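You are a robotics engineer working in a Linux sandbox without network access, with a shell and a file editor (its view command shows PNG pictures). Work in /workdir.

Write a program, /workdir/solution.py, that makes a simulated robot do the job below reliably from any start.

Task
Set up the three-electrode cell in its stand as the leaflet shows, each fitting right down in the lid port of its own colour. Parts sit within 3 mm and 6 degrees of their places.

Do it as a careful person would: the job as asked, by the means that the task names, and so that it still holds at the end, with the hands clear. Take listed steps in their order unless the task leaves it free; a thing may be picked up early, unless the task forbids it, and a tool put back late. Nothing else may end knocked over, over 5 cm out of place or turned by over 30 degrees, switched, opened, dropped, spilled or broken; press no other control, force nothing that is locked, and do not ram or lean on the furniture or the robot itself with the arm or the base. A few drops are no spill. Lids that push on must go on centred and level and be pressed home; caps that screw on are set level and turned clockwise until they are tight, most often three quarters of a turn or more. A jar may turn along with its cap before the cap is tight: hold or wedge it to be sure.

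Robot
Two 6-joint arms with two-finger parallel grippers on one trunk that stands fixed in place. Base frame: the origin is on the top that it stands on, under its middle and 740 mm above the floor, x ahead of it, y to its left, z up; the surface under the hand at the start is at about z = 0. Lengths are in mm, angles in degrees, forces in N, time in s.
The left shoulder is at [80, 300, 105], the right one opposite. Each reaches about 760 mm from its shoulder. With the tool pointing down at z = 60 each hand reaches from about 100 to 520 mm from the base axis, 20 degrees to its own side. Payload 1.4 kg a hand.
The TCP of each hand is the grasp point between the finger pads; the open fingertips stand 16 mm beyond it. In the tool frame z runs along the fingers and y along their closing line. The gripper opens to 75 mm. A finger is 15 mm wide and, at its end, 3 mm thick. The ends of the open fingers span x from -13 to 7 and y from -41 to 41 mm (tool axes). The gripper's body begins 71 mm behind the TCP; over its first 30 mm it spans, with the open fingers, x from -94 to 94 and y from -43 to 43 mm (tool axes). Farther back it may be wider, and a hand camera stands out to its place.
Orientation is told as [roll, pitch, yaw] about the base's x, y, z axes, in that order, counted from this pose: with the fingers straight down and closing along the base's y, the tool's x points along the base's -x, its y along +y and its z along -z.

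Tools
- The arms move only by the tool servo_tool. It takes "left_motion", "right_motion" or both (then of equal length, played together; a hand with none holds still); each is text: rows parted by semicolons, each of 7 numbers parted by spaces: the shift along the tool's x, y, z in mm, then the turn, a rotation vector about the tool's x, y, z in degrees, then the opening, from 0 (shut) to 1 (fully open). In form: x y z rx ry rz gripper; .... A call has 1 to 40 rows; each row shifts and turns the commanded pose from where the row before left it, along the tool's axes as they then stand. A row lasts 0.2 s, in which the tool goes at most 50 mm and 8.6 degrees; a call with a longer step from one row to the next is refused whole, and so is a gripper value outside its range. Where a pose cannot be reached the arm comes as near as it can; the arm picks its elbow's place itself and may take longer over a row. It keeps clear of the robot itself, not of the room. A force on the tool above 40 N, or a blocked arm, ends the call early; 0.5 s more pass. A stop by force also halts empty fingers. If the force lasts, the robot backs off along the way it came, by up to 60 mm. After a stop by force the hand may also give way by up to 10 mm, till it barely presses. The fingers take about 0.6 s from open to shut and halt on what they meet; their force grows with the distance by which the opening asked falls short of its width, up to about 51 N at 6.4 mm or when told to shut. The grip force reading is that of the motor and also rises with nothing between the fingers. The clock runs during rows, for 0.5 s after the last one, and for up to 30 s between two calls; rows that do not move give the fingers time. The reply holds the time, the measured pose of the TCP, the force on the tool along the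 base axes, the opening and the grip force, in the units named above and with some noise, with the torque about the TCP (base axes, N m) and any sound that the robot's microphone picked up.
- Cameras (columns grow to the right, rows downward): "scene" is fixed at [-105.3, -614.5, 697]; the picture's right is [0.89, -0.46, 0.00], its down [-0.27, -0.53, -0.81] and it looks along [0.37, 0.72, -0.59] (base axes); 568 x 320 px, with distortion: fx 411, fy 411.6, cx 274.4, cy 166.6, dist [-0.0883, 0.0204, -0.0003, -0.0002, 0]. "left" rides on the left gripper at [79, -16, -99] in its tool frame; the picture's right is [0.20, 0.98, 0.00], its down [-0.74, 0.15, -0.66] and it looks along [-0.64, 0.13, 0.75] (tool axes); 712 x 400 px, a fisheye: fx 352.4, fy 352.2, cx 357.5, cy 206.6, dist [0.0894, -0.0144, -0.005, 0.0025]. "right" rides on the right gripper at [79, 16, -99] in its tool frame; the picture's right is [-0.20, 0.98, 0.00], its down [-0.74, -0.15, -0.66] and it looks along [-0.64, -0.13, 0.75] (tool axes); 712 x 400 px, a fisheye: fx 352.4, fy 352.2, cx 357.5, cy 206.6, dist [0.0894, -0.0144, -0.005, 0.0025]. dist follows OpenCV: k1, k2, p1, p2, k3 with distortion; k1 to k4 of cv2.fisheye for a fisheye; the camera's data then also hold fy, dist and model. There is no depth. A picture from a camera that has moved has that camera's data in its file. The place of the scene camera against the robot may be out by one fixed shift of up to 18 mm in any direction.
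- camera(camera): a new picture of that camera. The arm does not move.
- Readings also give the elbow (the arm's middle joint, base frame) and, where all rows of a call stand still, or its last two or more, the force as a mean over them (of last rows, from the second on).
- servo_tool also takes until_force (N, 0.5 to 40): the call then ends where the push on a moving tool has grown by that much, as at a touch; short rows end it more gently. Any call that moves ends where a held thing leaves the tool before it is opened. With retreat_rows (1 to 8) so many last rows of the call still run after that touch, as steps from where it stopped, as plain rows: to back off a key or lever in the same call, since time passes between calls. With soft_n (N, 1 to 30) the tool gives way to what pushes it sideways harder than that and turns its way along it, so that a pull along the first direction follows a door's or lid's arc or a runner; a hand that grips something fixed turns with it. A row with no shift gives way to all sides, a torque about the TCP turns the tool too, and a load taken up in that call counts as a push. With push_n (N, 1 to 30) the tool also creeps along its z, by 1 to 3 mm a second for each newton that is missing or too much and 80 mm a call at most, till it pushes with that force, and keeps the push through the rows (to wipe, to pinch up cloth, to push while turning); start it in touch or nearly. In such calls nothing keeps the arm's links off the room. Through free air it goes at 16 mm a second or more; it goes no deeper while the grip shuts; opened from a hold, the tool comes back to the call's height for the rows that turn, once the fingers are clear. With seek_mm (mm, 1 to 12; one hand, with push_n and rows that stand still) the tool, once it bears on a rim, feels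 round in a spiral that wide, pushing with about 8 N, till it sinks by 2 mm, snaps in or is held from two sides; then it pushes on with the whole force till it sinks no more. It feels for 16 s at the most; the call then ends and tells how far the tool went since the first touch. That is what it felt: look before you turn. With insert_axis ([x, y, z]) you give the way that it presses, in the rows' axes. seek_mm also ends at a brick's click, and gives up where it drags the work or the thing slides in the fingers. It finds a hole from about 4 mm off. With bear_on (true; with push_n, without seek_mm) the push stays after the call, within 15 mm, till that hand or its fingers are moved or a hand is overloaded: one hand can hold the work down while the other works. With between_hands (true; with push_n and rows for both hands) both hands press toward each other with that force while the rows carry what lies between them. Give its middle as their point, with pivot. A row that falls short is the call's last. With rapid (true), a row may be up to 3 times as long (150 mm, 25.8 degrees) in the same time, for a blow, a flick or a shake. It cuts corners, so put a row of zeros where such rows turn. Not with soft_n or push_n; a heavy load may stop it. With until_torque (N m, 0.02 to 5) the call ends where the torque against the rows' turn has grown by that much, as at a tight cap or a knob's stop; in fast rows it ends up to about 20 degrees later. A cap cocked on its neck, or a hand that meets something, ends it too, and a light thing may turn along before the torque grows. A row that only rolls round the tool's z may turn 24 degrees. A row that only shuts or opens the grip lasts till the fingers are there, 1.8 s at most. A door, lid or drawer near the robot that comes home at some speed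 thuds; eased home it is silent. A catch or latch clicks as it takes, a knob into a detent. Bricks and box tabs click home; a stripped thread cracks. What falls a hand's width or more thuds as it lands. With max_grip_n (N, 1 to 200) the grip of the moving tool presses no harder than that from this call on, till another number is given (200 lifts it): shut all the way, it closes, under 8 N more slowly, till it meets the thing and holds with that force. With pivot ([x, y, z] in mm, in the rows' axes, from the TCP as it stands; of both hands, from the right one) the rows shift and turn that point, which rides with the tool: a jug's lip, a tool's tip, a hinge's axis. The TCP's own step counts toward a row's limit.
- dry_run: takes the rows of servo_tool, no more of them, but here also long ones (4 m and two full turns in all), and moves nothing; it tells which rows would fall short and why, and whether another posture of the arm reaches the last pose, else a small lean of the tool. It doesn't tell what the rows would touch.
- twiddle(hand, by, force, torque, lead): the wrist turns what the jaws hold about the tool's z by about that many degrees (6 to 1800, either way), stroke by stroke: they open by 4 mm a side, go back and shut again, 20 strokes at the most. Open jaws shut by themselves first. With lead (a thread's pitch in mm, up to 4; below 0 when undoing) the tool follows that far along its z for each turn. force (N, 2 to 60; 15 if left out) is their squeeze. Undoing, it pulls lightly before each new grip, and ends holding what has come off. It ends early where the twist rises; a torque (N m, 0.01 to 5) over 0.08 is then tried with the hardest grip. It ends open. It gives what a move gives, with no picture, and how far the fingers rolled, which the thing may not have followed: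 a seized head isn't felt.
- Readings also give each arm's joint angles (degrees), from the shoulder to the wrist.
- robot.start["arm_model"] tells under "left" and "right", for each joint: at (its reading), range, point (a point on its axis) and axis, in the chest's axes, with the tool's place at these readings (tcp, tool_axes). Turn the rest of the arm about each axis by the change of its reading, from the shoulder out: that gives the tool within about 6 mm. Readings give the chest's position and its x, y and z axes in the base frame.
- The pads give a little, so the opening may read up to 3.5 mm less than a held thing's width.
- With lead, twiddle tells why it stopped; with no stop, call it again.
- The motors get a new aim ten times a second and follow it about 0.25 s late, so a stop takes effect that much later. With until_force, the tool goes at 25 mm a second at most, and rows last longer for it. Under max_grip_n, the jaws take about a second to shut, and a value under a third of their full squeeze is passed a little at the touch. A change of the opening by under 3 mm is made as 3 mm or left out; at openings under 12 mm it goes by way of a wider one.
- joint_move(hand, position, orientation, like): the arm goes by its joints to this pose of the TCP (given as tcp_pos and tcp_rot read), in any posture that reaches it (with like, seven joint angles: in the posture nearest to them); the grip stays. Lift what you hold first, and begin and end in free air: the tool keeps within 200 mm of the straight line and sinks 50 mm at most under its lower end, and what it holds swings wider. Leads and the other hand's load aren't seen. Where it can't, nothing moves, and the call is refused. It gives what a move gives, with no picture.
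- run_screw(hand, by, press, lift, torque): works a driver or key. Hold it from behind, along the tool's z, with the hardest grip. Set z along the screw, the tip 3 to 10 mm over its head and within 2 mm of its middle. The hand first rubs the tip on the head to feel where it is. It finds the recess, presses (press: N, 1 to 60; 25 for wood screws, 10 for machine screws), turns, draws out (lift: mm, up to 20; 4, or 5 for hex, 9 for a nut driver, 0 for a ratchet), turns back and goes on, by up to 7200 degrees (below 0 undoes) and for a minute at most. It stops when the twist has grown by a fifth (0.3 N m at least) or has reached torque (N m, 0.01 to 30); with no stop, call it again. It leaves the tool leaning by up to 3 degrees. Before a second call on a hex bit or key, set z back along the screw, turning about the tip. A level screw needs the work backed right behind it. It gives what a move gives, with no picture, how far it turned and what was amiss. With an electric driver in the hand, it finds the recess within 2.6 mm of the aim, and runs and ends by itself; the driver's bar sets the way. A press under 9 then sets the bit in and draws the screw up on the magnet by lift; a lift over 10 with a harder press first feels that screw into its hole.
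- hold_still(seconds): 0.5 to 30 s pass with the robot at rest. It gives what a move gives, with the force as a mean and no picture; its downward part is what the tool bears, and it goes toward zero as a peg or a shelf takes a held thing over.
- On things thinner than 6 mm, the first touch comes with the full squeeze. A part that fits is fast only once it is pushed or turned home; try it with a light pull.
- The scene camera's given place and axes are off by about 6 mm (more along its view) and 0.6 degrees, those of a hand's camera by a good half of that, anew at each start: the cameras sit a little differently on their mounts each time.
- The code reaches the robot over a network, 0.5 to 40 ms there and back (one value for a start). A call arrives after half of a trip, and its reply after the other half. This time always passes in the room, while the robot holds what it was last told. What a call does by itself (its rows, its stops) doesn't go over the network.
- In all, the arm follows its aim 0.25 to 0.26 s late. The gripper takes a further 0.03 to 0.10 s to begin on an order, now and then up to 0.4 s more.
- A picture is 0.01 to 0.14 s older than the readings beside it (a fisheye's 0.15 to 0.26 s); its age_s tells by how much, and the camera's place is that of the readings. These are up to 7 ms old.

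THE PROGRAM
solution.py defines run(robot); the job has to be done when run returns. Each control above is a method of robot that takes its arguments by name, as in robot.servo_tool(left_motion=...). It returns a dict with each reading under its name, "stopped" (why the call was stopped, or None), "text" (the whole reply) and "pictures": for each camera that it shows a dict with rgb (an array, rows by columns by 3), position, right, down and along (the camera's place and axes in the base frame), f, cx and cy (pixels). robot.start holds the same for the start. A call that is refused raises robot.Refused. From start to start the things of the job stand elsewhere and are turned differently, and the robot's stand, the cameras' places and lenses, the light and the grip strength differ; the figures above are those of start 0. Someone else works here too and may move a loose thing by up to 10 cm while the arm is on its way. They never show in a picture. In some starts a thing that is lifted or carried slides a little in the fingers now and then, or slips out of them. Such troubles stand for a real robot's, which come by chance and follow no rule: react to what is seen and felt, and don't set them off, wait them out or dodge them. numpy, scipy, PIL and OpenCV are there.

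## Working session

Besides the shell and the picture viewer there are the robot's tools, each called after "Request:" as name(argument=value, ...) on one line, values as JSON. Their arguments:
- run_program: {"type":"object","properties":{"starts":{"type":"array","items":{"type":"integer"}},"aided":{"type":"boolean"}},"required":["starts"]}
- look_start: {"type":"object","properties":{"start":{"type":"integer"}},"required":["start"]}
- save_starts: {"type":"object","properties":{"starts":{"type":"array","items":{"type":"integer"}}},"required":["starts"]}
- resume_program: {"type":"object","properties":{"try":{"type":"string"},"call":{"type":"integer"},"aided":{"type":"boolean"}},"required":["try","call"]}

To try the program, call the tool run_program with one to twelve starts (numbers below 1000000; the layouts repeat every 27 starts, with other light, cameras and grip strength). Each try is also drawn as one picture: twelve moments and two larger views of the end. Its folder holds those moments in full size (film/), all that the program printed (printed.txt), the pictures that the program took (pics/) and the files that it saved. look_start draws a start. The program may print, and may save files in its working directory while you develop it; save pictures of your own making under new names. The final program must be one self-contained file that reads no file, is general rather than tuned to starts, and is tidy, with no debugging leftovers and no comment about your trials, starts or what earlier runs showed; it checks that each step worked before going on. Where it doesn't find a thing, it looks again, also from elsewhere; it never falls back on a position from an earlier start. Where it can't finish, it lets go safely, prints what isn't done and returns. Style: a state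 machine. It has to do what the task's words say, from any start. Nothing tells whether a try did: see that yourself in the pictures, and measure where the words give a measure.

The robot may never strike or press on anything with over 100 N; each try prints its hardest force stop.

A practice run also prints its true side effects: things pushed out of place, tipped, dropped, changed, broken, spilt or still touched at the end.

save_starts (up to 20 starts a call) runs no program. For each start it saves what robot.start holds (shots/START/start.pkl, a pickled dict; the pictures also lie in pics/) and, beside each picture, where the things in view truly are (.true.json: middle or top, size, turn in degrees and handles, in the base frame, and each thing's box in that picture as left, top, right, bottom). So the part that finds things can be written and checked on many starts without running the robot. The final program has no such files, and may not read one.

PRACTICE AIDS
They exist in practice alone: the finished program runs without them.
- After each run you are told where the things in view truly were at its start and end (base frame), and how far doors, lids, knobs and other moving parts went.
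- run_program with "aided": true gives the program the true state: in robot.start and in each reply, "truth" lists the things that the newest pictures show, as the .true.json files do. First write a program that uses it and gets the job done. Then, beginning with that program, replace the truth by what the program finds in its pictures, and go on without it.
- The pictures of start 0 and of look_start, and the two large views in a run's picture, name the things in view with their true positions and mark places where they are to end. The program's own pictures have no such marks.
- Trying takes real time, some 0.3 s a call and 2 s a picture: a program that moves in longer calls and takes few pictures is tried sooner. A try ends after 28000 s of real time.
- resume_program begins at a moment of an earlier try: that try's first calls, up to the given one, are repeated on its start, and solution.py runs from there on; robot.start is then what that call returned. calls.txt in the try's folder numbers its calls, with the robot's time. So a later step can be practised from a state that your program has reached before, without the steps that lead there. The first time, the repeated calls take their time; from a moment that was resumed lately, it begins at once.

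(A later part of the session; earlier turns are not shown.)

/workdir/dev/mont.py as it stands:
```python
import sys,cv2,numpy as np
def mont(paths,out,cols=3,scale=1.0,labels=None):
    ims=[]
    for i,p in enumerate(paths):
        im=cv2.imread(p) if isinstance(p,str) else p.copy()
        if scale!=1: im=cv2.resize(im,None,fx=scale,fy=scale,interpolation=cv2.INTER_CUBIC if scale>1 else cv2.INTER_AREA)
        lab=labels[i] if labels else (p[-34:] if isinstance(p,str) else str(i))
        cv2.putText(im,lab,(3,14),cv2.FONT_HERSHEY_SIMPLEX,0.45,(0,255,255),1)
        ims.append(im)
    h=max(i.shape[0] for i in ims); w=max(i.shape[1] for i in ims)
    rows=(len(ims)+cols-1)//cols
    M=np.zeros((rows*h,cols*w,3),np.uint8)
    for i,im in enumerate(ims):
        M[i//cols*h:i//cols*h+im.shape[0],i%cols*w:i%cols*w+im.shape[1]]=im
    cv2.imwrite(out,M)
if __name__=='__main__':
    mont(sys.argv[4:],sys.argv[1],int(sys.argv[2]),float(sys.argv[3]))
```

View /tmp/m1.png

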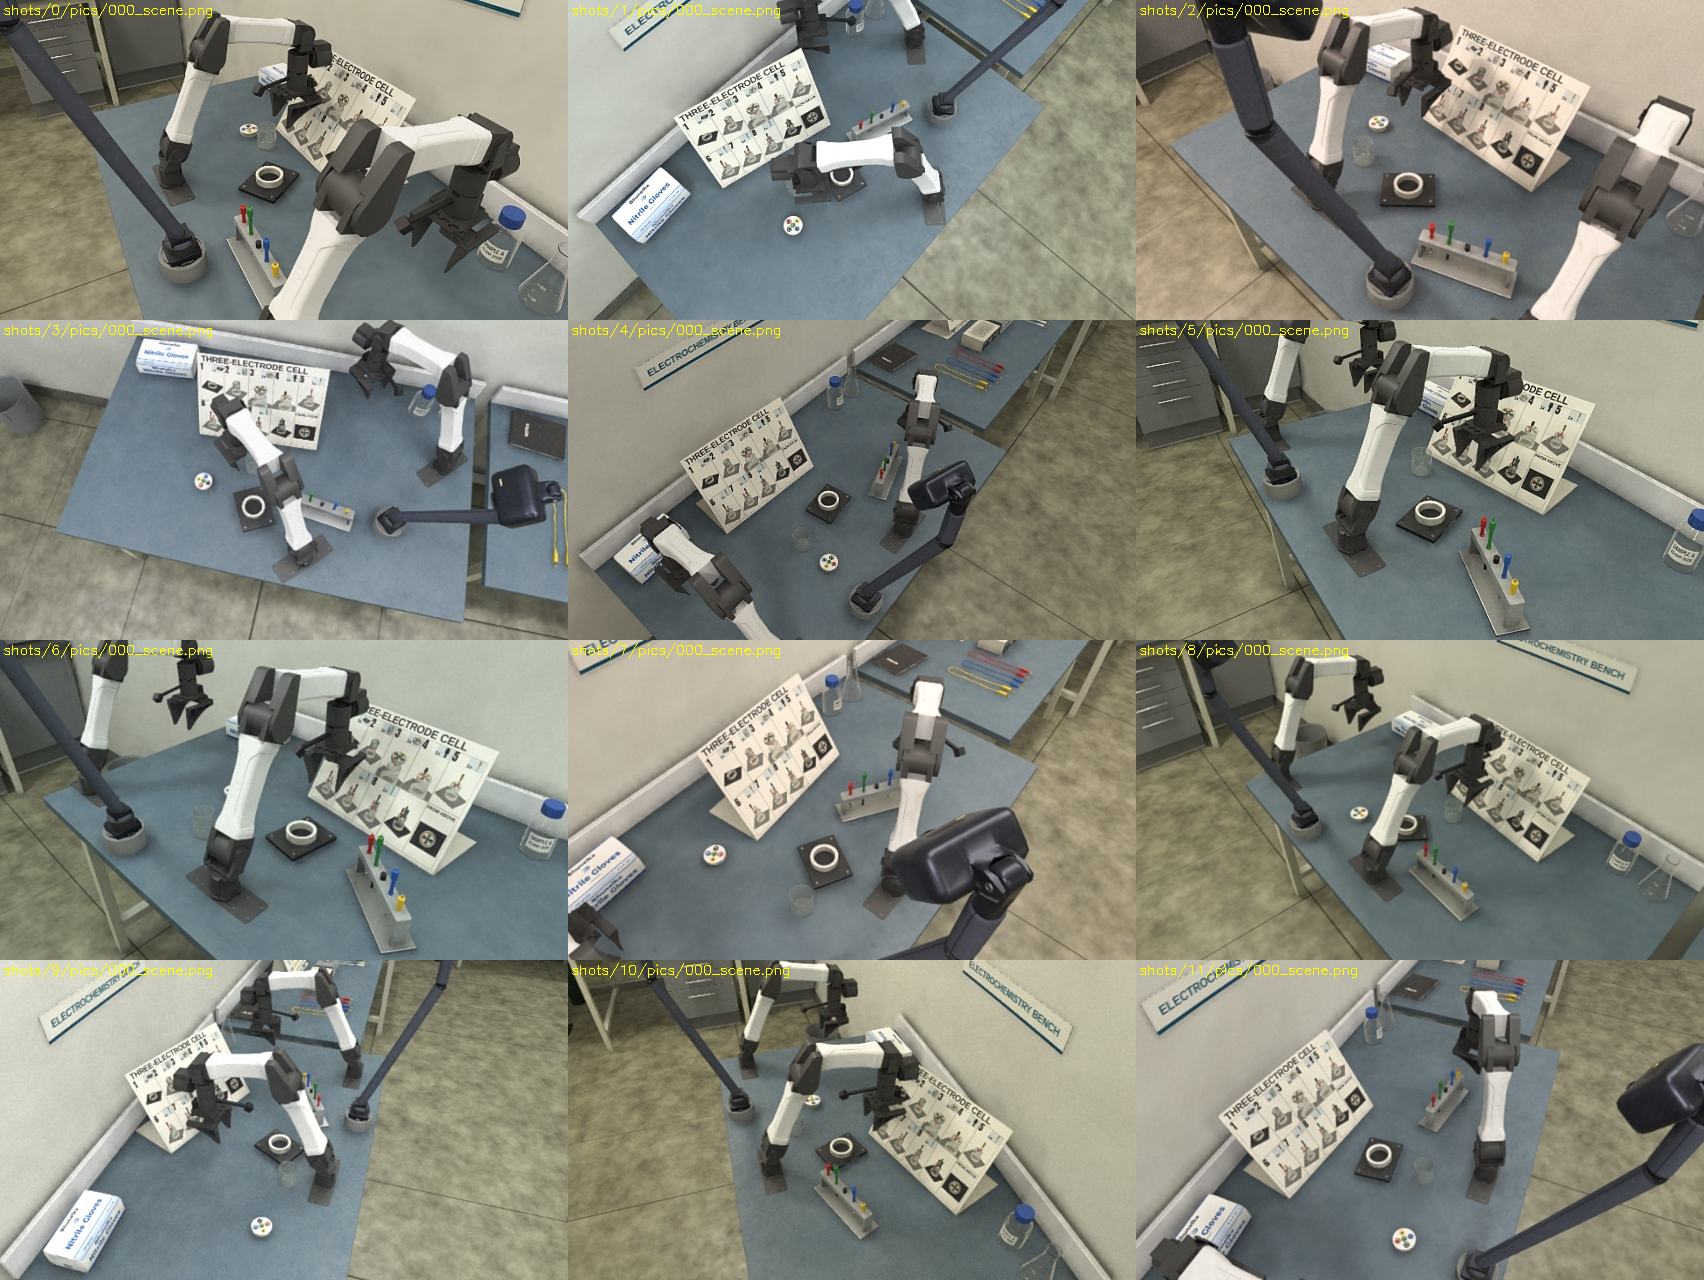

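View /tmp/m2.png

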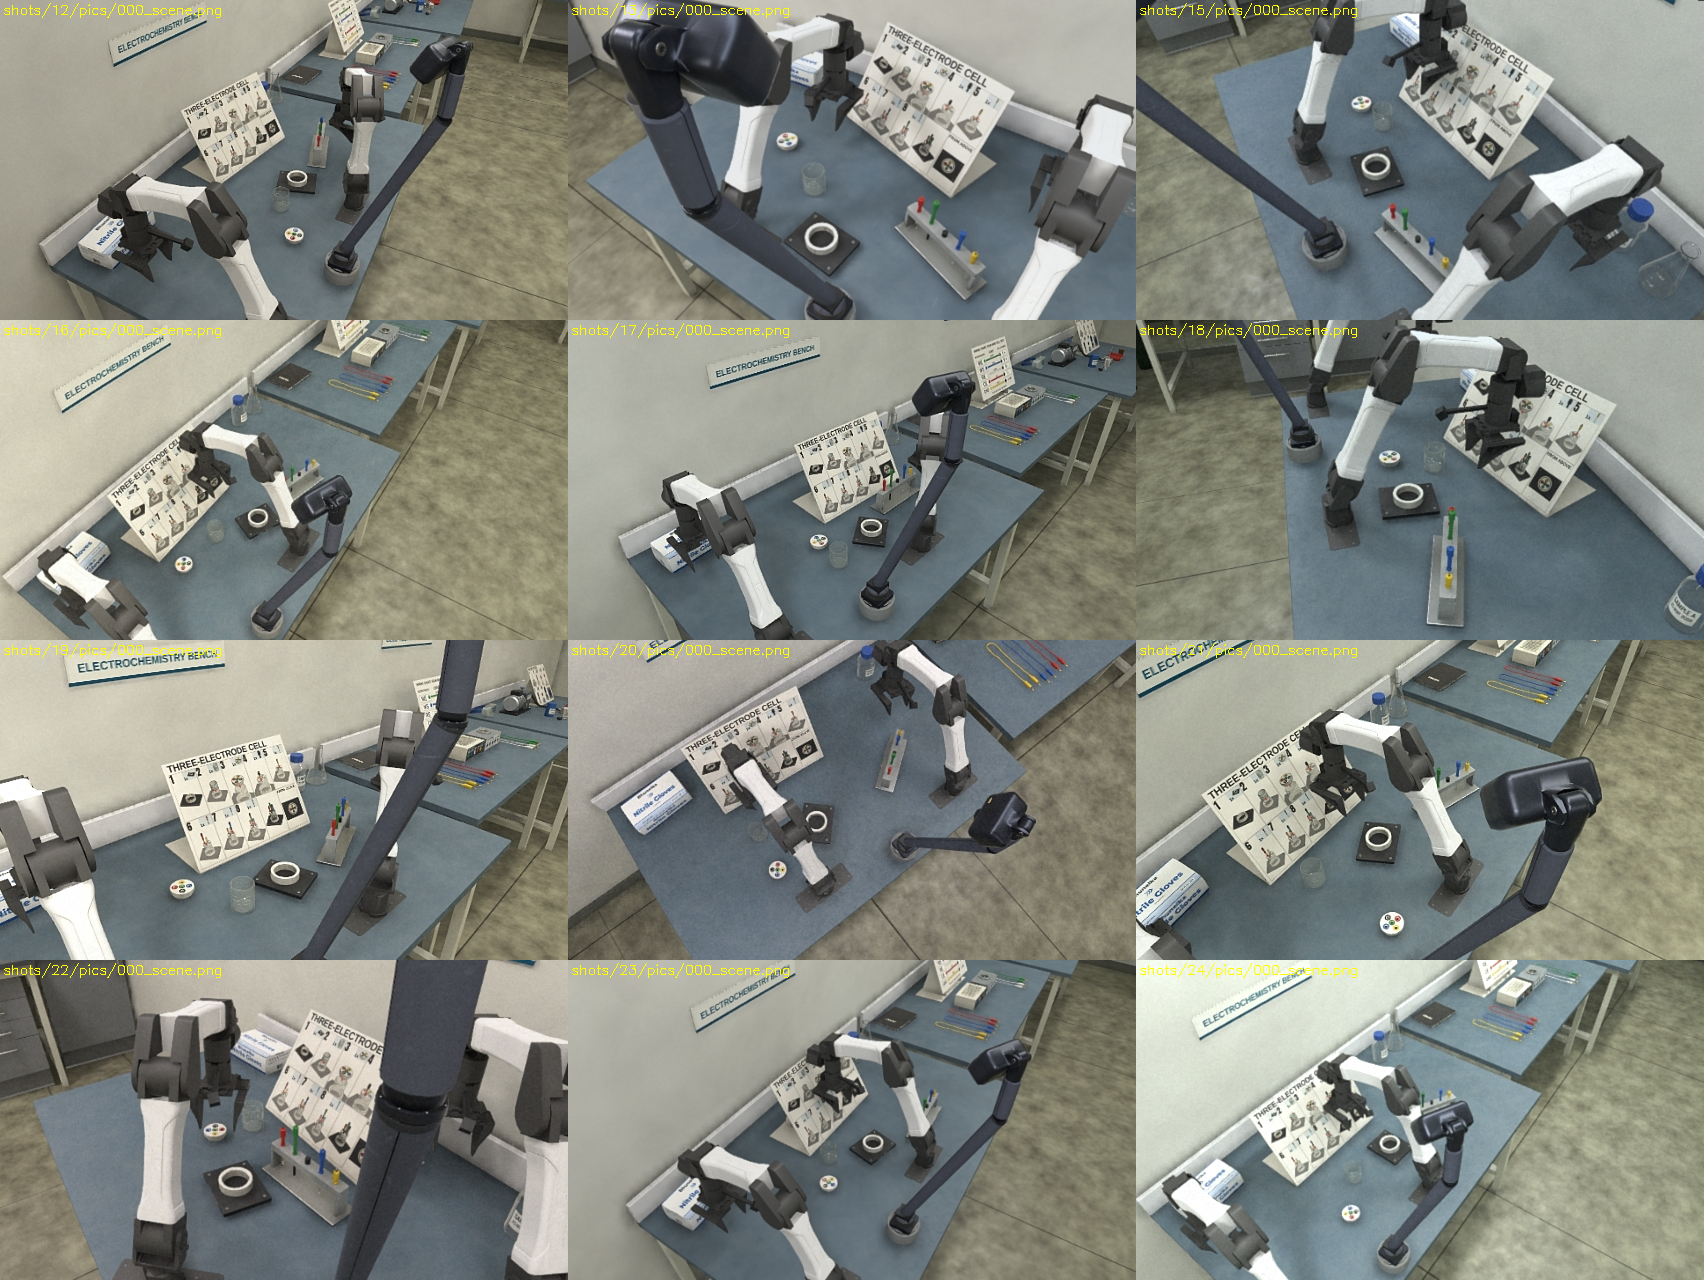

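```bash
cd /workdir; cat > dev/kin.py <<'E'
import numpy as np, pickle
from scipy.spatial.transform import Rotation as Rot
R0=np.diag([-1.,1,-1])
def rpy2R(r): return Rot.from_euler('xyz',r,degrees=True).as_matrix()@R0
IDX=[0,1,3,4,5,6]
class Arm:
    def __init__(s,start,h):
        m=start['arm_model'][h]; c=np.array(start['chest position'])
        s.at=np.array(m['at'])[IDX]; s.rng=np.array(m['range'])[IDX]
        s.pt=np.array(m['point'])[IDX]+c; s.ax=np.array(m['axis'])[IDX]; s.ax/=np.linalg.norm(s.ax,axis=1)[:,None]
        s.p0=np.array(m['tcp'])+c; s.R0=np.array(m['tool_axes']).T
    def fk(s,q,jac=False):
        R=np.eye(3); t=np.zeros(3); A=[];P=[]
        for i in range(6):
            A.append(R@s.ax[i]); P.append(R@s.pt[i]+t)
            Ri=Rot.from_rotvec(s.ax[i]*np.radians(q[i]-s.at[i])).as_matrix()
            t=t+R@(s.pt[i]-Ri@s.pt[i]); R=R@Ri
        p=R@s.p0+t; Rt=R@s.R0
        if jac:
            J=np.array([np.r_[np.cross(a,p-b),a] for a,b in zip(A,P)]).T
            return p,Rt,J,P
        return p,Rt
    def ik(s,p,R,q0=None,clip=False):
        q=(s.at if q0 is None else q0).copy()
        for k in range(100):
            pp,RR,J,_=s.fk(q,True)
            e=np.r_[p-pp,Rot.from_matrix(R@RR.T).as_rotvec()]
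            if np.abs(e[:3]).max()<0.01 and np.abs(e[3:]).max()<1e-4: return q
            W=np.r_[1,1,1,200,200,200.]
            dq=np.degrees(np.linalg.solve((J*W[:,None]).T@(J*W[:,None])+10*np.eye(6),(J*W[:,None]).T@(e*W)))
            q+=dq*min(1,15/np.abs(dq).max())
        return None
    def margin(s,q): return -99 if q is None else min((q-s.rng[:,0]).min(),(s.rng[:,1]-q).min())
if __name__=='__main__':
    d=pickle.load(open('shots/0/start.pkl','rb'))
    a=Arm(d,'left')
    print(a.fk(a.at), rpy2R(d['left_tcp_rot']))
    for tilt in (0,15,30,45,60,90):
        print('tilt',tilt)
        print('     ',' '.join('%4d'%r for r in range(75,700,50)))
        for z in (10,50,100,150,200,250,300,350,400):
            print('%4d '%z,' '.join('%4d'%a.margin(a.ik(np.array([60+r,300,z]),rpy2R([0,-tilt,0]))) for r in range(75,700,50)))
E
python3 dev/kin.py
```

```text
(array([397.2, 294.2, 114.8]), array([[-0.9999, -0.0057, -0.0122],
       [-0.0055,  0.9999, -0.0106],
       [ 0.0123, -0.0105, -0.9999]])) [[-0.99991166 -0.00536361 -0.01216133]
 [-0.00523557  0.99993079 -0.0105356 ]
 [ 0.012217   -0.010471   -0.99987054]]
tilt 0
        75  125  175  225  275  325  375  425  475  525  575  625  675
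  10    20   28   38   39   37   33   27   18  -99  -99  -99  -99  -99
  50    18   25   29   29   28   24   19    9  -99  -99  -99  -99  -99
 100     7   13   17   18   17   14    8   -4  -99  -99  -99  -99  -99
 150    -3    2    5    6    5    2   -5  -99  -99  -99  -99  -99  -99
 200   -12   -8   -5   -4   -6  -11  -99  -99  -99  -99  -99  -99  -99
 250   -23  -19  -17  -17  -20  -99  -99  -99  -99  -99  -99  -99  -99
 300   -34  -31  -31  -34  -99  -99  -99  -99  -99  -99  -99  -99  -99
 350   -49  -50  -99  -99  -99  -99  -99  -99  -99  -99  -99  -99  -99
 400   -99  -99  -99  -99  -99  -99  -99  -99  -99  -99  -99  -99  -99
tilt 15
        75  125  175  225  275  325  375  425  475  525  575  625  675
  10    15   19   26   35   46   52   48   43   35   20  -99  -99  -99
  50    18   28   34   42   44   43   40   35   27  -99  -99  -99  -99
 100     9   19   26   30   32   32   29   24   14  -99  -99  -99  -99
 150     1    9   15   19   21   20   17   11  -99  -99  -99  -99  -99
 200    -7    0    4    8    9    8    4   -7  -99  -99  -99  -99  -99
 250   -15  -10   -5   -3   -2   -5  -15  -99  -99  -99  -99  -99  -99
 300   -26  -21  -18  -16  -19  -99  -99  -99  -99  -99  -99  -99  -99
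 350   -40  -36  -36  -99  -99  -99  -99  -99  -99  -99  -99  -99  -99
 400   -99  -99  -99  -99  -99  -99  -99  -99  -99  -99  -99  -99  -99
tilt 30
        75  125  175  225  275  325  375  425  475  525  575  625  675
  10     6   11   15   22   31   41   53   66   62   55   43  -99  -99
  50    12   21   24   30   38   47   59   59   54   47   34  -99  -99
 100    11   24   35   40   47   50   50   48   43   36  -99  -99  -99
 150     5   16   25   31   36   38   39   37   32   21  -99  -99  -99
 200     0    8   15   21   25   27   27   24   17  -99  -99  -99  -99
 250    -7    0    6   11   14   15   14    9  -99  -99  -99  -99  -99
 300   -16   -9   -4    0    1    1   -3  -99  -99  -99  -99  -99  -99
 350   -28  -22  -17  -15  -16  -99  -99  -99  -99  -99  -99  -99  -99
 400   -99  -99  -99  -99  -99  -99  -99  -99  -99  -99  -99  -99  -99
tilt 45
        75  125  175  225  275  325  375  425  475  525  575  625  675
  10   -20   -1    5    9   16   26   36   48   61   76   75   56  -99
  50    -9    6   14   17   23   31   41   53   66   76   69   49  -99
 100     2   13   25   28   33   40   50   60   70   66   59   35  -99
 150     9   21   32   40   44   51   59   60   59   54   47  -99  -99
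 200     6   16   26   35   41   46   48   49   47   42   28  -99  -99
 250     0   10   18   25   31   35   37   37   34   26  -99  -99  -99
 300    -5    2   10   16   21   24   25   23   16  -99  -99  -99  -99
 350   -14   -6    0    5    8   10    9  -99  -99  -99  -99  -99  -99
 400   -29  -21  -14  -11  -10  -99  -99  -99  -99  -99  -99  -99  -99
tilt 60
        75  125  175  225  275  325  375  425  475  525  575  625  675
  10   -45  -36  -11   -4    1   11   22   33   45   59   69   70   58
  50   -31  -20    0    4    8   16   26   37   49   62   76   74   54
 100   -16   -6    8   15   19   25   33   43   54   67   82   72   46
 150    -4    4   15   27   30   35   42   51   62   75   79   63   28
 200     6   13   22   33   42   46   53   62   72   72   67   48  -99
 250    10   21   30   39   49   55   60   62   62   60   55  -99  -99
 300     5   15   24   32   39   45   49   50   50   47   28  -99  -99
 350     0    8   16   24   30   34   37   38   36   22  -99  -99  -99
 400    -9    0    6   13   18   21   23   20  -99  -99  -99  -99  -99
tilt 90
        75  125  175  225  275  325  375  425  475  525  575  625  675
  10   -82  -91 -105  -32  -96  -53  -30  -17   -6    2   11   20   30
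  50   -70  -76  -82  -87  -90  -28  -14   -4    3   10   18   26   35
 100   -55  -55  -50  -25   -9   -2    8   12   16   21   27   34   42
 150   -39  -36  -26   -6    1    5   13   23   30   33   37   43   50
 200   -25  -20  -11    4   12   15   22   30   40   45   48   53   59
 250   -13   -8    0   12   24   26   31   39   48   57   59   63   67
 300    -2    2   10   19   31   38   42   49   58   68   70   74   55
 350     8   12   19   27   36   47   55   61   69   79   80   63   35
 400    18   22   27   34   43   52   61   71   82   78   64   42  -99
```

```bash
cd /workdir; cat > dev/base0.py <<'E'
import numpy as np, pickle, time, os, sys
from scipy.spatial.transform import Rotation as Rot
R0=np.diag([-1.,1,-1])
def rpy2R(r): return Rot.from_euler('xyz',r,degrees=True).as_matrix()@R0
def R2rpy(R): return Rot.from_matrix(R@R0).as_euler('xyz',degrees=True)
class Hand:
    def __init__(s,robot,h,log):
        s.r=robot; s.h=h; s.last=robot.start; s.g=1.0; s.log=log
        s.cp,s.cR=s.pose()
    def pose(s): return np.array(s.last[s.h+'_tcp_pos']),rpy2R(s.last[s.h+'_tcp_rot'])
    def rows(s,p0,R0_,p,R,step=25,g=None):
        rv=Rot.from_matrix(R0_.T@R).as_rotvec()
        n=int(max(1,np.ceil(np.linalg.norm(p-p0)/step),np.ceil(np.degrees(np.linalg.norm(rv))/7)))
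        rows=[]; Rc=R0_
        for i in range(n):
            rows.append(list(Rc.T@(p-p0)/n)+list(np.degrees(rv)/n)+[s.g if g is None else g])
            Rc=Rc@Rot.from_rotvec(rv/n).as_matrix()
        return rows
    def send(s,rows,**kw):
        t=time.time()
        s.last=s.r.servo_tool(**{s.h+'_motion':';'.join(' '.join('%.3f'%v for v in r) for r in rows)},**kw)
        s.log.append(('servo',s.h,rows,kw,s.last))
        return s.last
    def go(s,p,R,step=25,**kw):
        p=np.array(p,float)
        rows=s.rows(s.cp,s.cR,p,R,step)
        s.send(rows,**kw); s.cp,s.cR=p,R
        a,b=s.pose()
        print(s.h,'cmd',p.round(1),R2rpy(R).round(1),'got',a,s.last[s.h+'_tcp_rot'],s.last['stopped'],s.last[s.h+'_contact_force'],s.last[s.h+'_joint angles'],list(s.last['pictures']),s.last['time'])
    def pic(s,cam=None):
        r=s.r.camera(camera=cam or s.h); s.log.append(('cam',cam or s.h,r)); return r
E
cat dev/base0.py - > solution.py <<'E'
def run(robot):
    print(os.getcwd(), os.cpu_count(), sys.version, [m for m in dir(robot) if not m.startswith('_')])
    log=[]
    L=Hand(robot,'left',log); R=Hand(robot,'right',log)
    L.go([330,294,180],rpy2R([0,-15,0]))
    print(L.last['text'])
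    L.go([370,300,200],rpy2R([0,-35,0])); r=L.pic(); print(r['text'])
    L.go([400,320,170],rpy2R([0,-35,0])); L.pic()
    L.go([420,310,230],rpy2R([0,-35,0])); L.pic()
    L.go([420,220,230],rpy2R([0,-35,0])); L.pic()
    L.go([420,130,230],rpy2R([0,-35,0])); L.pic()
    L.go([400,60,230],rpy2R([0,-40,0])); L.pic()
    L.go([400,60,150],rpy2R([0,-30,0])); L.pic()
    L.go([400,160,150],rpy2R([0,-30,0])); L.pic()
    L.go([400,260,150],rpy2R([0,-30,0])); L.pic()
    R.go([300,-250,200],rpy2R([0,-30,0])); R.pic()
    R.go([150,-120,230],rpy2R([0,-30,60])); R.pic()
    R.go([200,-100,200],rpy2R([0,-20,60])); R.pic()
    pickle.dump(log,open('log.pkl','wb'))
E
```

```text
(no output)
```

Request:
run_program(starts=[0], aided=true)

```text
start 0: the program ran to its end; ended at 18 s after 25 calls; force stops 0; side effects: none; picture: runs/004_start0/film.png
truly, at the start (base frame, mm): cell stand middle [293.0, 167.0, 18.0], turned -149.0 degrees; glass cell middle [370.0, 338.0, 35.0], turned 109.0 degrees; cell lid middle [352.0, 427.0, 10.0], turned 163.0 degrees; port stopper middle [137.0, -91.0, 77.0], turned -93.0 degrees; gas tube middle [134.0, -171.0, 66.0], turned -93.0 degrees; counter electrode middle [141.0, -11.0, 73.0], turned -93.0 degrees; reference electrode middle [136.0, -131.0, 80.0], turned -93.0 degrees; working electrode middle [139.0, -51.0, 87.0], turned -93.0 degrees; leaflet middle [536.0, 200.0, 133.0], turned -90.0 degrees; cap middle [610.0, -310.0, 129.0], turned -80.0 degrees; lab bottle middle [610.0, -310.0, 68.0], turned -80.0 degrees; conical flask middle [610.0, -430.0, 73.0], turned -90.0 degrees; electrode holder middle [137.0, -91.0, 39.0], turned -93.0 degrees; box of nitrile gloves middle [610.0, 650.0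, 33.0], turned -86.0 degrees
truly, at the end (base frame, mm): cell stand middle [293.0, 167.0, 18.0], turned -149.0 degrees; glass cell middle [370.0, 338.0, 35.0], turned 109.0 degrees; cell lid middle [352.0, 427.0, 10.0], turned 163.0 degrees; port stopper middle [137.0, -91.0, 77.0], turned -93.0 degrees; gas tube middle [134.0, -171.0, 66.0], turned -93.0 degrees; counter electrode middle [141.0, -11.0, 73.0], turned -93.0 degrees; reference electrode middle [136.0, -131.0, 80.0], turned -93.0 degrees; working electrode middle [139.0, -51.0, 87.0], turned -93.0 degrees; leaflet middle [536.0, 200.0, 133.0], turned -90.0 degrees; electrode holder middle [137.0, -91.0, 39.0], turned -93.0 degrees

left_grasp_force: 0.1
left_joint angles: [0.9, -3.2, 0.0, 93.8, 74.7, 89.7, 0.9]
left_elbow: [65.0, 300.1, 369.1]
right_tcp_pos: [397.9, -295.0, 122.3]
right_tcp_rot: [0.5, 1.1, -0.4]
right_contact_force: [0.6, 0.8, 0.4]
right_wrist_torque: [0.03, -0.02, -0.03]
right_gripper_width: 75.0
right_grasp_force: 0.2
right_joint angles: [0.5, 25.9, 0.0, 73.6, 81.7, 89.5, 0.9]
right_elbow: [195.0, -299.2, 343.0]
left joints allow a turn about the tool's z of: [120.0, -120.0]
chest position: [0.1, -0.1, 105.1]
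chest axes: [[1.0, 0.0, 0.0], [0.0, 1.0, 0.0], [0.0, 0.0, 1.0]]
left cmd [370. 300. 200.] [  0. -35.   0.] got [364.6 296.9 197.8] [-0.5, -33.0, 0.4] None [3.6, -2.1, 4.0] [0.4, -11.9, 0.0, 101.9, 57.0, 89.9, 0.6] [] 2.5
taken
left cmd [400. 320. 170.] [  0. -35.   0.] got [395.  320.3 174. ] [0.2, -34.4, 0.7] None [-0.1, -1.9, 1.6] [-3.9, -7.5, 0.0, 104.3, 48.8, 88.5, -2.6] [] 3.5
left cmd [420. 310. 230.] [  0. -35.   0.] got [423.3 311.9 234.2] [0.2, -37.0, -0.6] None [-4.9, 0.8, -5.0] [-2.3, -0.9, 0.0, 85.3, 58.6, 88.5, -2.3] [] 4.7
left cmd [420. 220. 230.] [  0. -35.   0.] got [418.4 219.8 229.7] [-0.3, -35.2, -1.3] None [-5.3, 2.2, -5.8] [14.6, 1.9, 0.0, 82.7, 60.9, 97.3, 10.9] [] 6.0
left cmd [420. 130. 230.] [  0. -35.   0.] got [418.9 129.6 230.4] [-0.6, -35.1, -1.0] None [-4.9, 4.3, -6.1] [29.3, 10.5, 0.0, 72.5, 65.1, 105.3, 23.6] [] 7.4
left cmd [400.  60. 230.] [  0. -40.   0.] got [393.3  63.9 227.7] [0.3, -38.4, -1.8] None [-4.4, 4.5, -4.4] [41.6, 12.8, 0.0, 70.9, 65.2, 113.7, 33.2] [] 8.6
left cmd [400.  60. 150.] [  0. -30.   0.] got [397.1  62.5 158.1] [0.8, -30.7, -1.1] None [0.5, -0.7, 1.7] [39.5, 16.4, 0.0, 79.9, 59.1, 109.1, 34.4] [] 9.9
left cmd [400. 160. 150.] [  0. -30.   0.] got [400.  160.5 147. ] [0.8, -29.1, 0.9] None [5.2, -3.6, 3.1] [25.6, 5.6, 0.0, 95.4, 52.9, 103.3, 23.6] [] 11.3
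left cmd [400. 260. 150.] [  0. -30.   0.] got [400.6 260.6 147.6] [0.4, -29.0, 1.3] None [4.5, -1.2, 2.2] [7.9, -1.4, 0.0, 102.8, 49.9, 94.9, 8.1] [] 12.7
right cmd [ 300. -250.  200.] [  0. -30.   0.] got [ 298.  -250.5  202.7] [0.5, -29.4, 1.1] None [2.0, -1.5, 3.1] [13.7, -20.9, 0.0, 105.6, 66.3, 95.6, 11.0] [] 14.4
right cmd [ 150. -120.  230.] [  0. -30.  60.] got [ 151.2 -120.3  226.8] [0.1, -30.3, 58.8] None [0.5, -1.5, -4.9] [64.3, -28.1, 0.0, 103.8, 74.1, 92.7, 4.8] [] 16.8
right cmd [ 200. -100.  200.] [  0. -20.  60.] got [ 196.6 -103.7  194.9] [-0.4, -19.1, 59.0] None [-3.7, -2.0, -3.6] [55.2, -12.9, 0.0, 99.6, 74.3, 89.1, -3.6] [] 18.0
```

```bash
cd /workdir; ls -R runs/004_start0 | head -80; head -12 runs/004_start0/printed.txt; cat runs/004_start0/calls.txt | cut -c1-200 | head
```

```text
runs/004_start0:
calls.txt
film
film.png
log.pkl
pics
printed.txt
solution.py

runs/004_start0/film:
00_0s.png
01_0s.png
02_6s.png
03_6s.png
04_6s.png
05_11s.png
06_11s.png
07_17s.png
08_17s.png
09_17s.png
10_18s.png
11_18s.png

runs/004_start0/pics:
000_left.json
000_left.png
000_right.json
000_right.png
000_scene.json
000_scene.png
003_left.json
003_left.png
005_left.json
005_left.png
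007_left.json
007_left.png
010_left.json
010_left.png
012_left.json
012_left.png
014_left.json
014_left.png
016_left.json
016_left.png
019_left.json
019_left.png
021_left.json
021_left.png
023_right.json
023_right.png
026_right.json
026_right.png
028_right.json
028_right.png
/workdir/runs/004_start0 2 3.13.15 (main, Aug  5 2026, 12:25:43) [GCC 15.3.0] ['Refused', 'start']
left cmd [330. 294. 180.] [  0. -15.   0.] got [329.  294.1 182.3] [-0.6, -14.6, 0.1] None [3.0, -0.1, 3.6] [0.9, -3.2, 0.0, 93.8, 74.7, 89.7, 0.9] [] 1.4
time: 1.4
left_tcp_pos: [329.0, 294.1, 182.3]
left_tcp_rot: [-0.6, -14.6, 0.1]
left_contact_force: [3.0, -0.1, 3.6]
left_wrist_torque: [-0.06, 0.04, 0.0]
left_gripper_width: 75.0
left_grasp_force: 0.1
left_joint angles: [0.9, -3.2, 0.0, 93.8, 74.7, 89.7, 0.9]
left_elbow: [65.0, 300.1, 369.1]
right_tcp_pos: [397.9, -295.0, 122.3]
1 1.4 s servo_tool
2 2.5 s servo_tool
3 2.5 s camera
4 3.5 s servo_tool
5 3.5 s camera
6 4.7 s servo_tool
7 4.7 s camera
8 6.0 s servo_tool
9 6.0 s camera
10 7.4 s servo_tool
```

View /workdir/runs/004_start0/film.png

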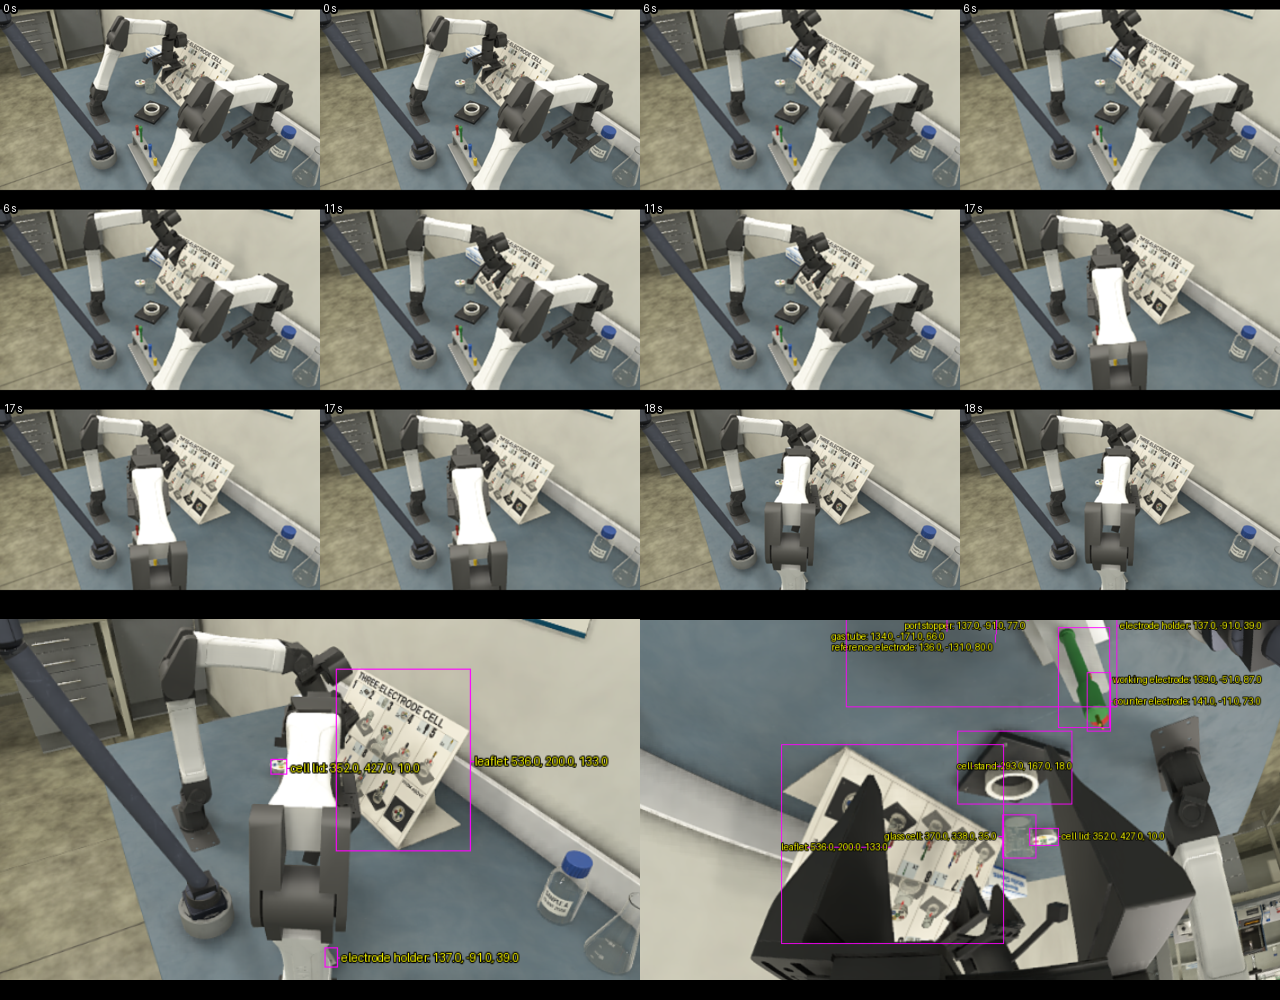

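```bash
cd /workdir; python3 -c "
import sys; sys.path.insert(0,'dev')
from mont import *
ims=[cv2.imread('runs/004_start0/pics/%03d_left.png'%i)[::-1,::-1] for i in (3,5,7,10,12,14,16,19)]
mont(ims[:4],'/tmp/m1.png',2,1.3); mont(ims[4:],'/tmp/m2.png',2,1.3)
"
```

```text
(no output)
```

View /tmp/m1.png

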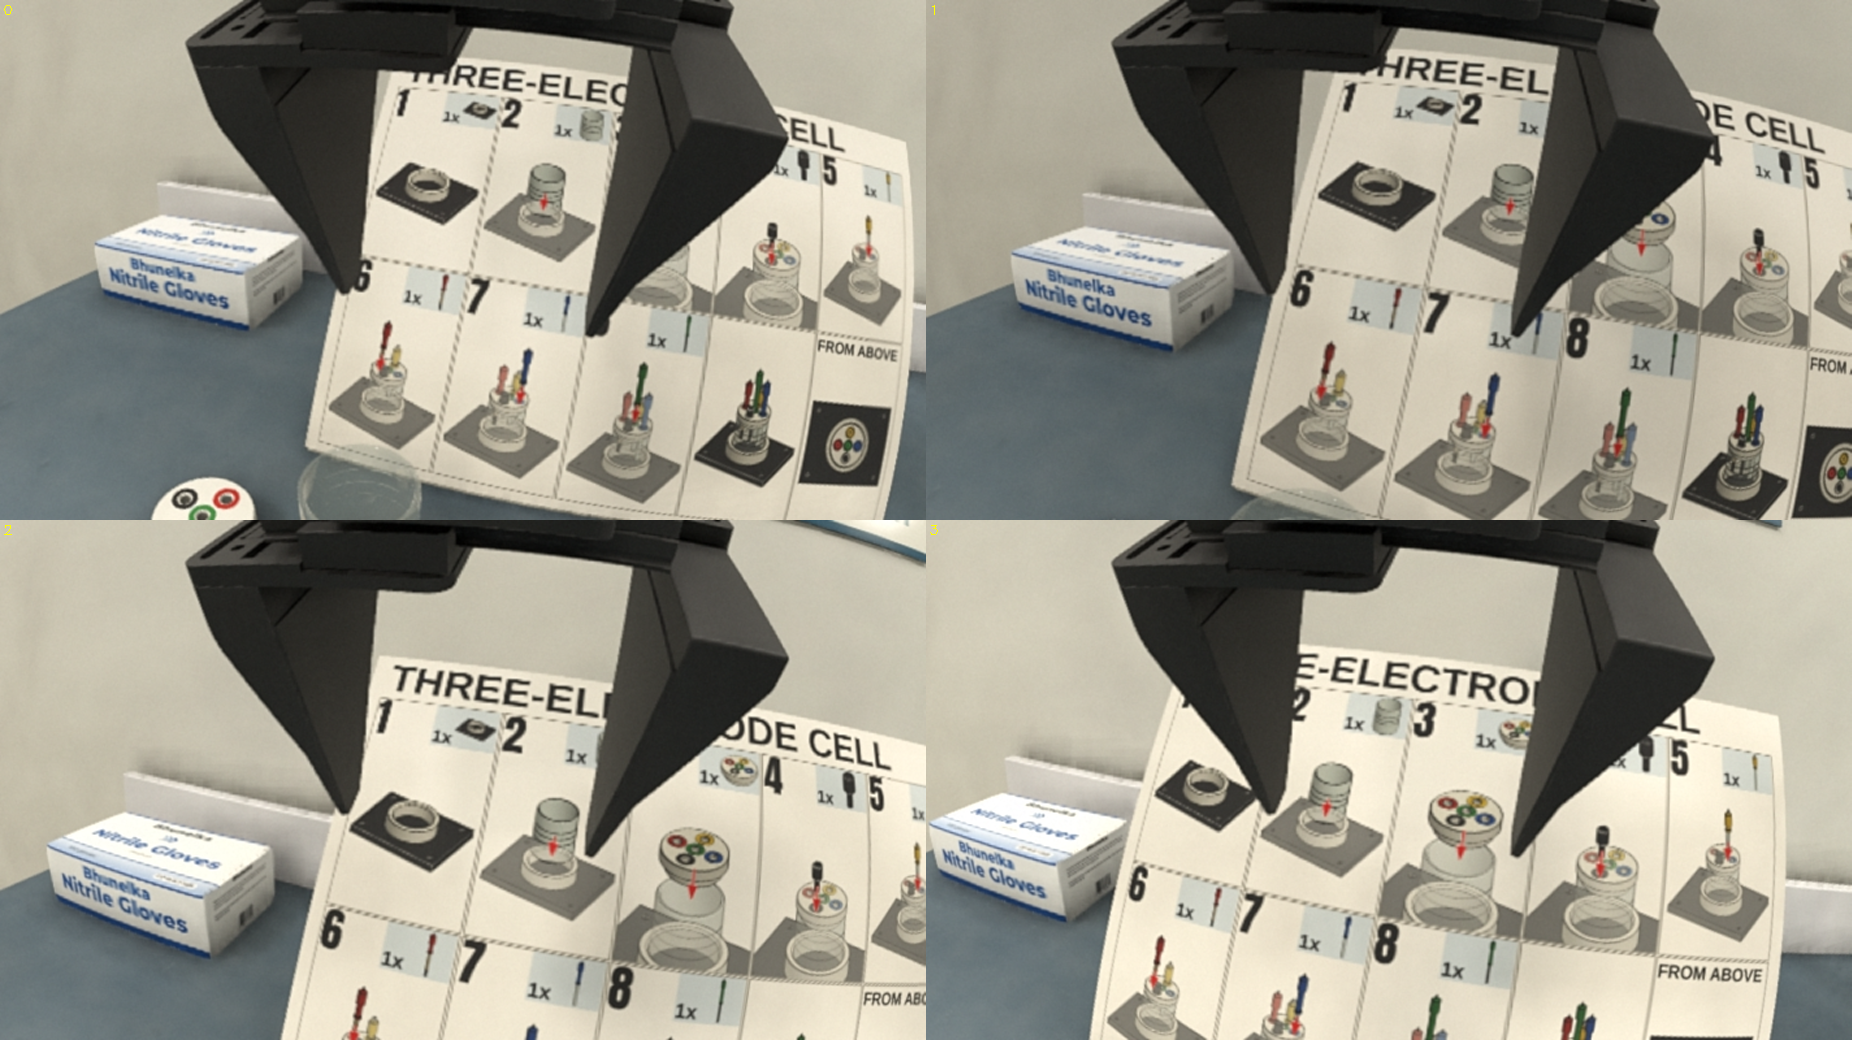

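View /tmp/m2.png

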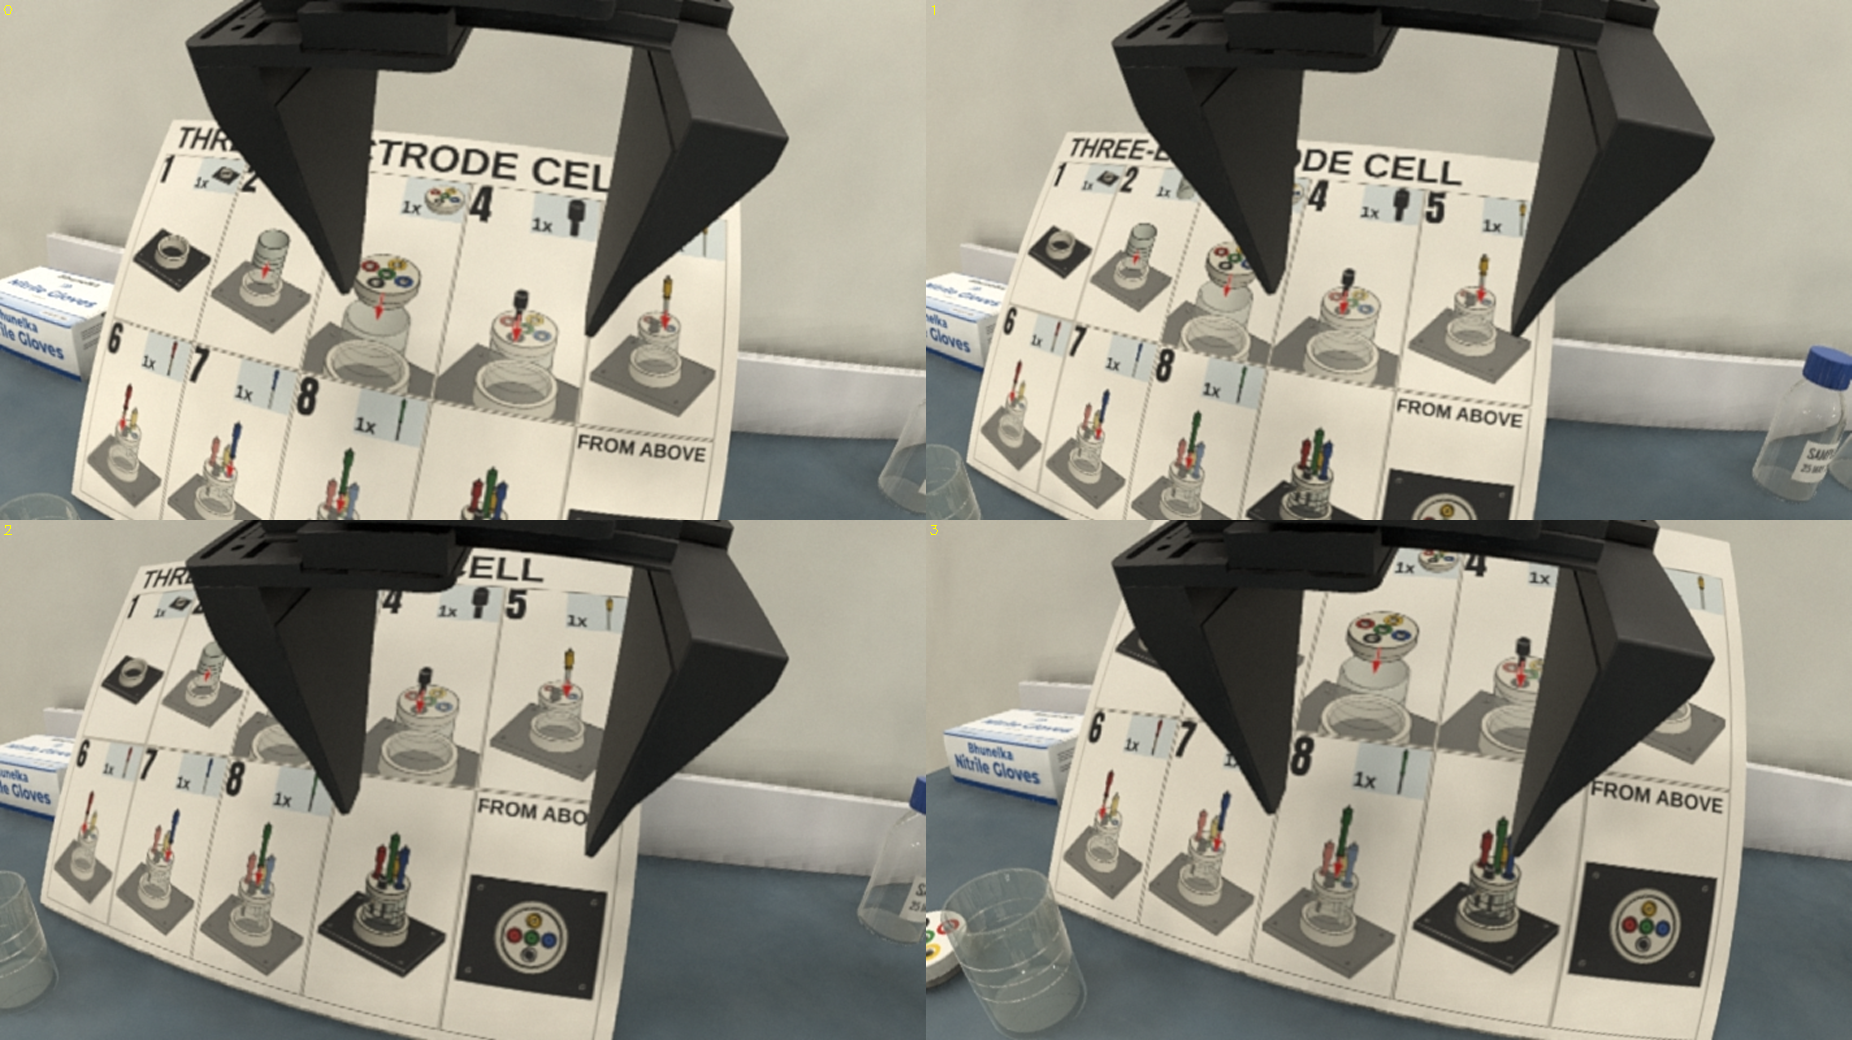

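```bash
cd /workdir; cat dev/base0.py - > solution.py <<'E'
def cam_at(h,cam,tilt,yaw):
    R=rpy2R([0,-tilt,yaw]); off=np.array([79,-16 if h=='left' else 16,-99.])
    return np.array(cam)-R@off,R
def run(robot):
    log=[]
    L=Hand(robot,'left',log); R=Hand(robot,'right',log)
    L.go([350,330,150],rpy2R([0,0,0])); L.pic()
    L.go([352,427,120],rpy2R([0,0,20])); L.pic()
    L.go([352,427,60],rpy2R([0,0,20])); L.pic()
    L.go([385,445,30],rpy2R([0,0,20])); L.pic()
    L.go([352,427,45],rpy2R([0,-30,20])); L.pic()
    L.go([330,420,130],rpy2R([0,-30,20])); L.pic()
    L.go([370,338,130],rpy2R([0,-30,7])); L.pic()
    L.go([370,338,105],rpy2R([0,-45,7])); L.pic()
    L.go([320,330,70],rpy2R([0,-30,7])); L.pic()
    L.go([320,330,120],rpy2R([0,0,7])); L.pic()
    L.go([370,338,100],rpy2R([0,0,7])); L.pic()
    L.go([293,167,150],rpy2R([0,0,-30])); L.pic()
    L.go([320,150,80],rpy2R([0,0,-30])); L.pic()
    L.go([293,167,70],rpy2R([0,0,-30])); L.pic()
    L.go([293,167,70],rpy2R([0,-30,-30])); L.pic()
    L.go([230,100,170],rpy2R([0,-30,-60])); L.pic()
    L.go([190,50,150],rpy2R([0,-30,-90])); L.pic()
    L.go([230,10,150],rpy2R([0,-30,-100])); L.pic()
    L.go([230,-40,130],rpy2R([0,-35,-120])); L.pic()
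    L.go([230,-60,110],rpy2R([0,-35,-130])); L.pic()
    L.go([220,-90,130],rpy2R([0,-30,-140])); L.pic()
    L.go([220,-40,200],rpy2R([0,-30,-100])); L.pic()
    L.go([140,-20,200],rpy2R([0,-30,-85])); L.pic()
    pickle.dump(log,open('log.pkl','wb'))
E
```

```text
(no output)
```

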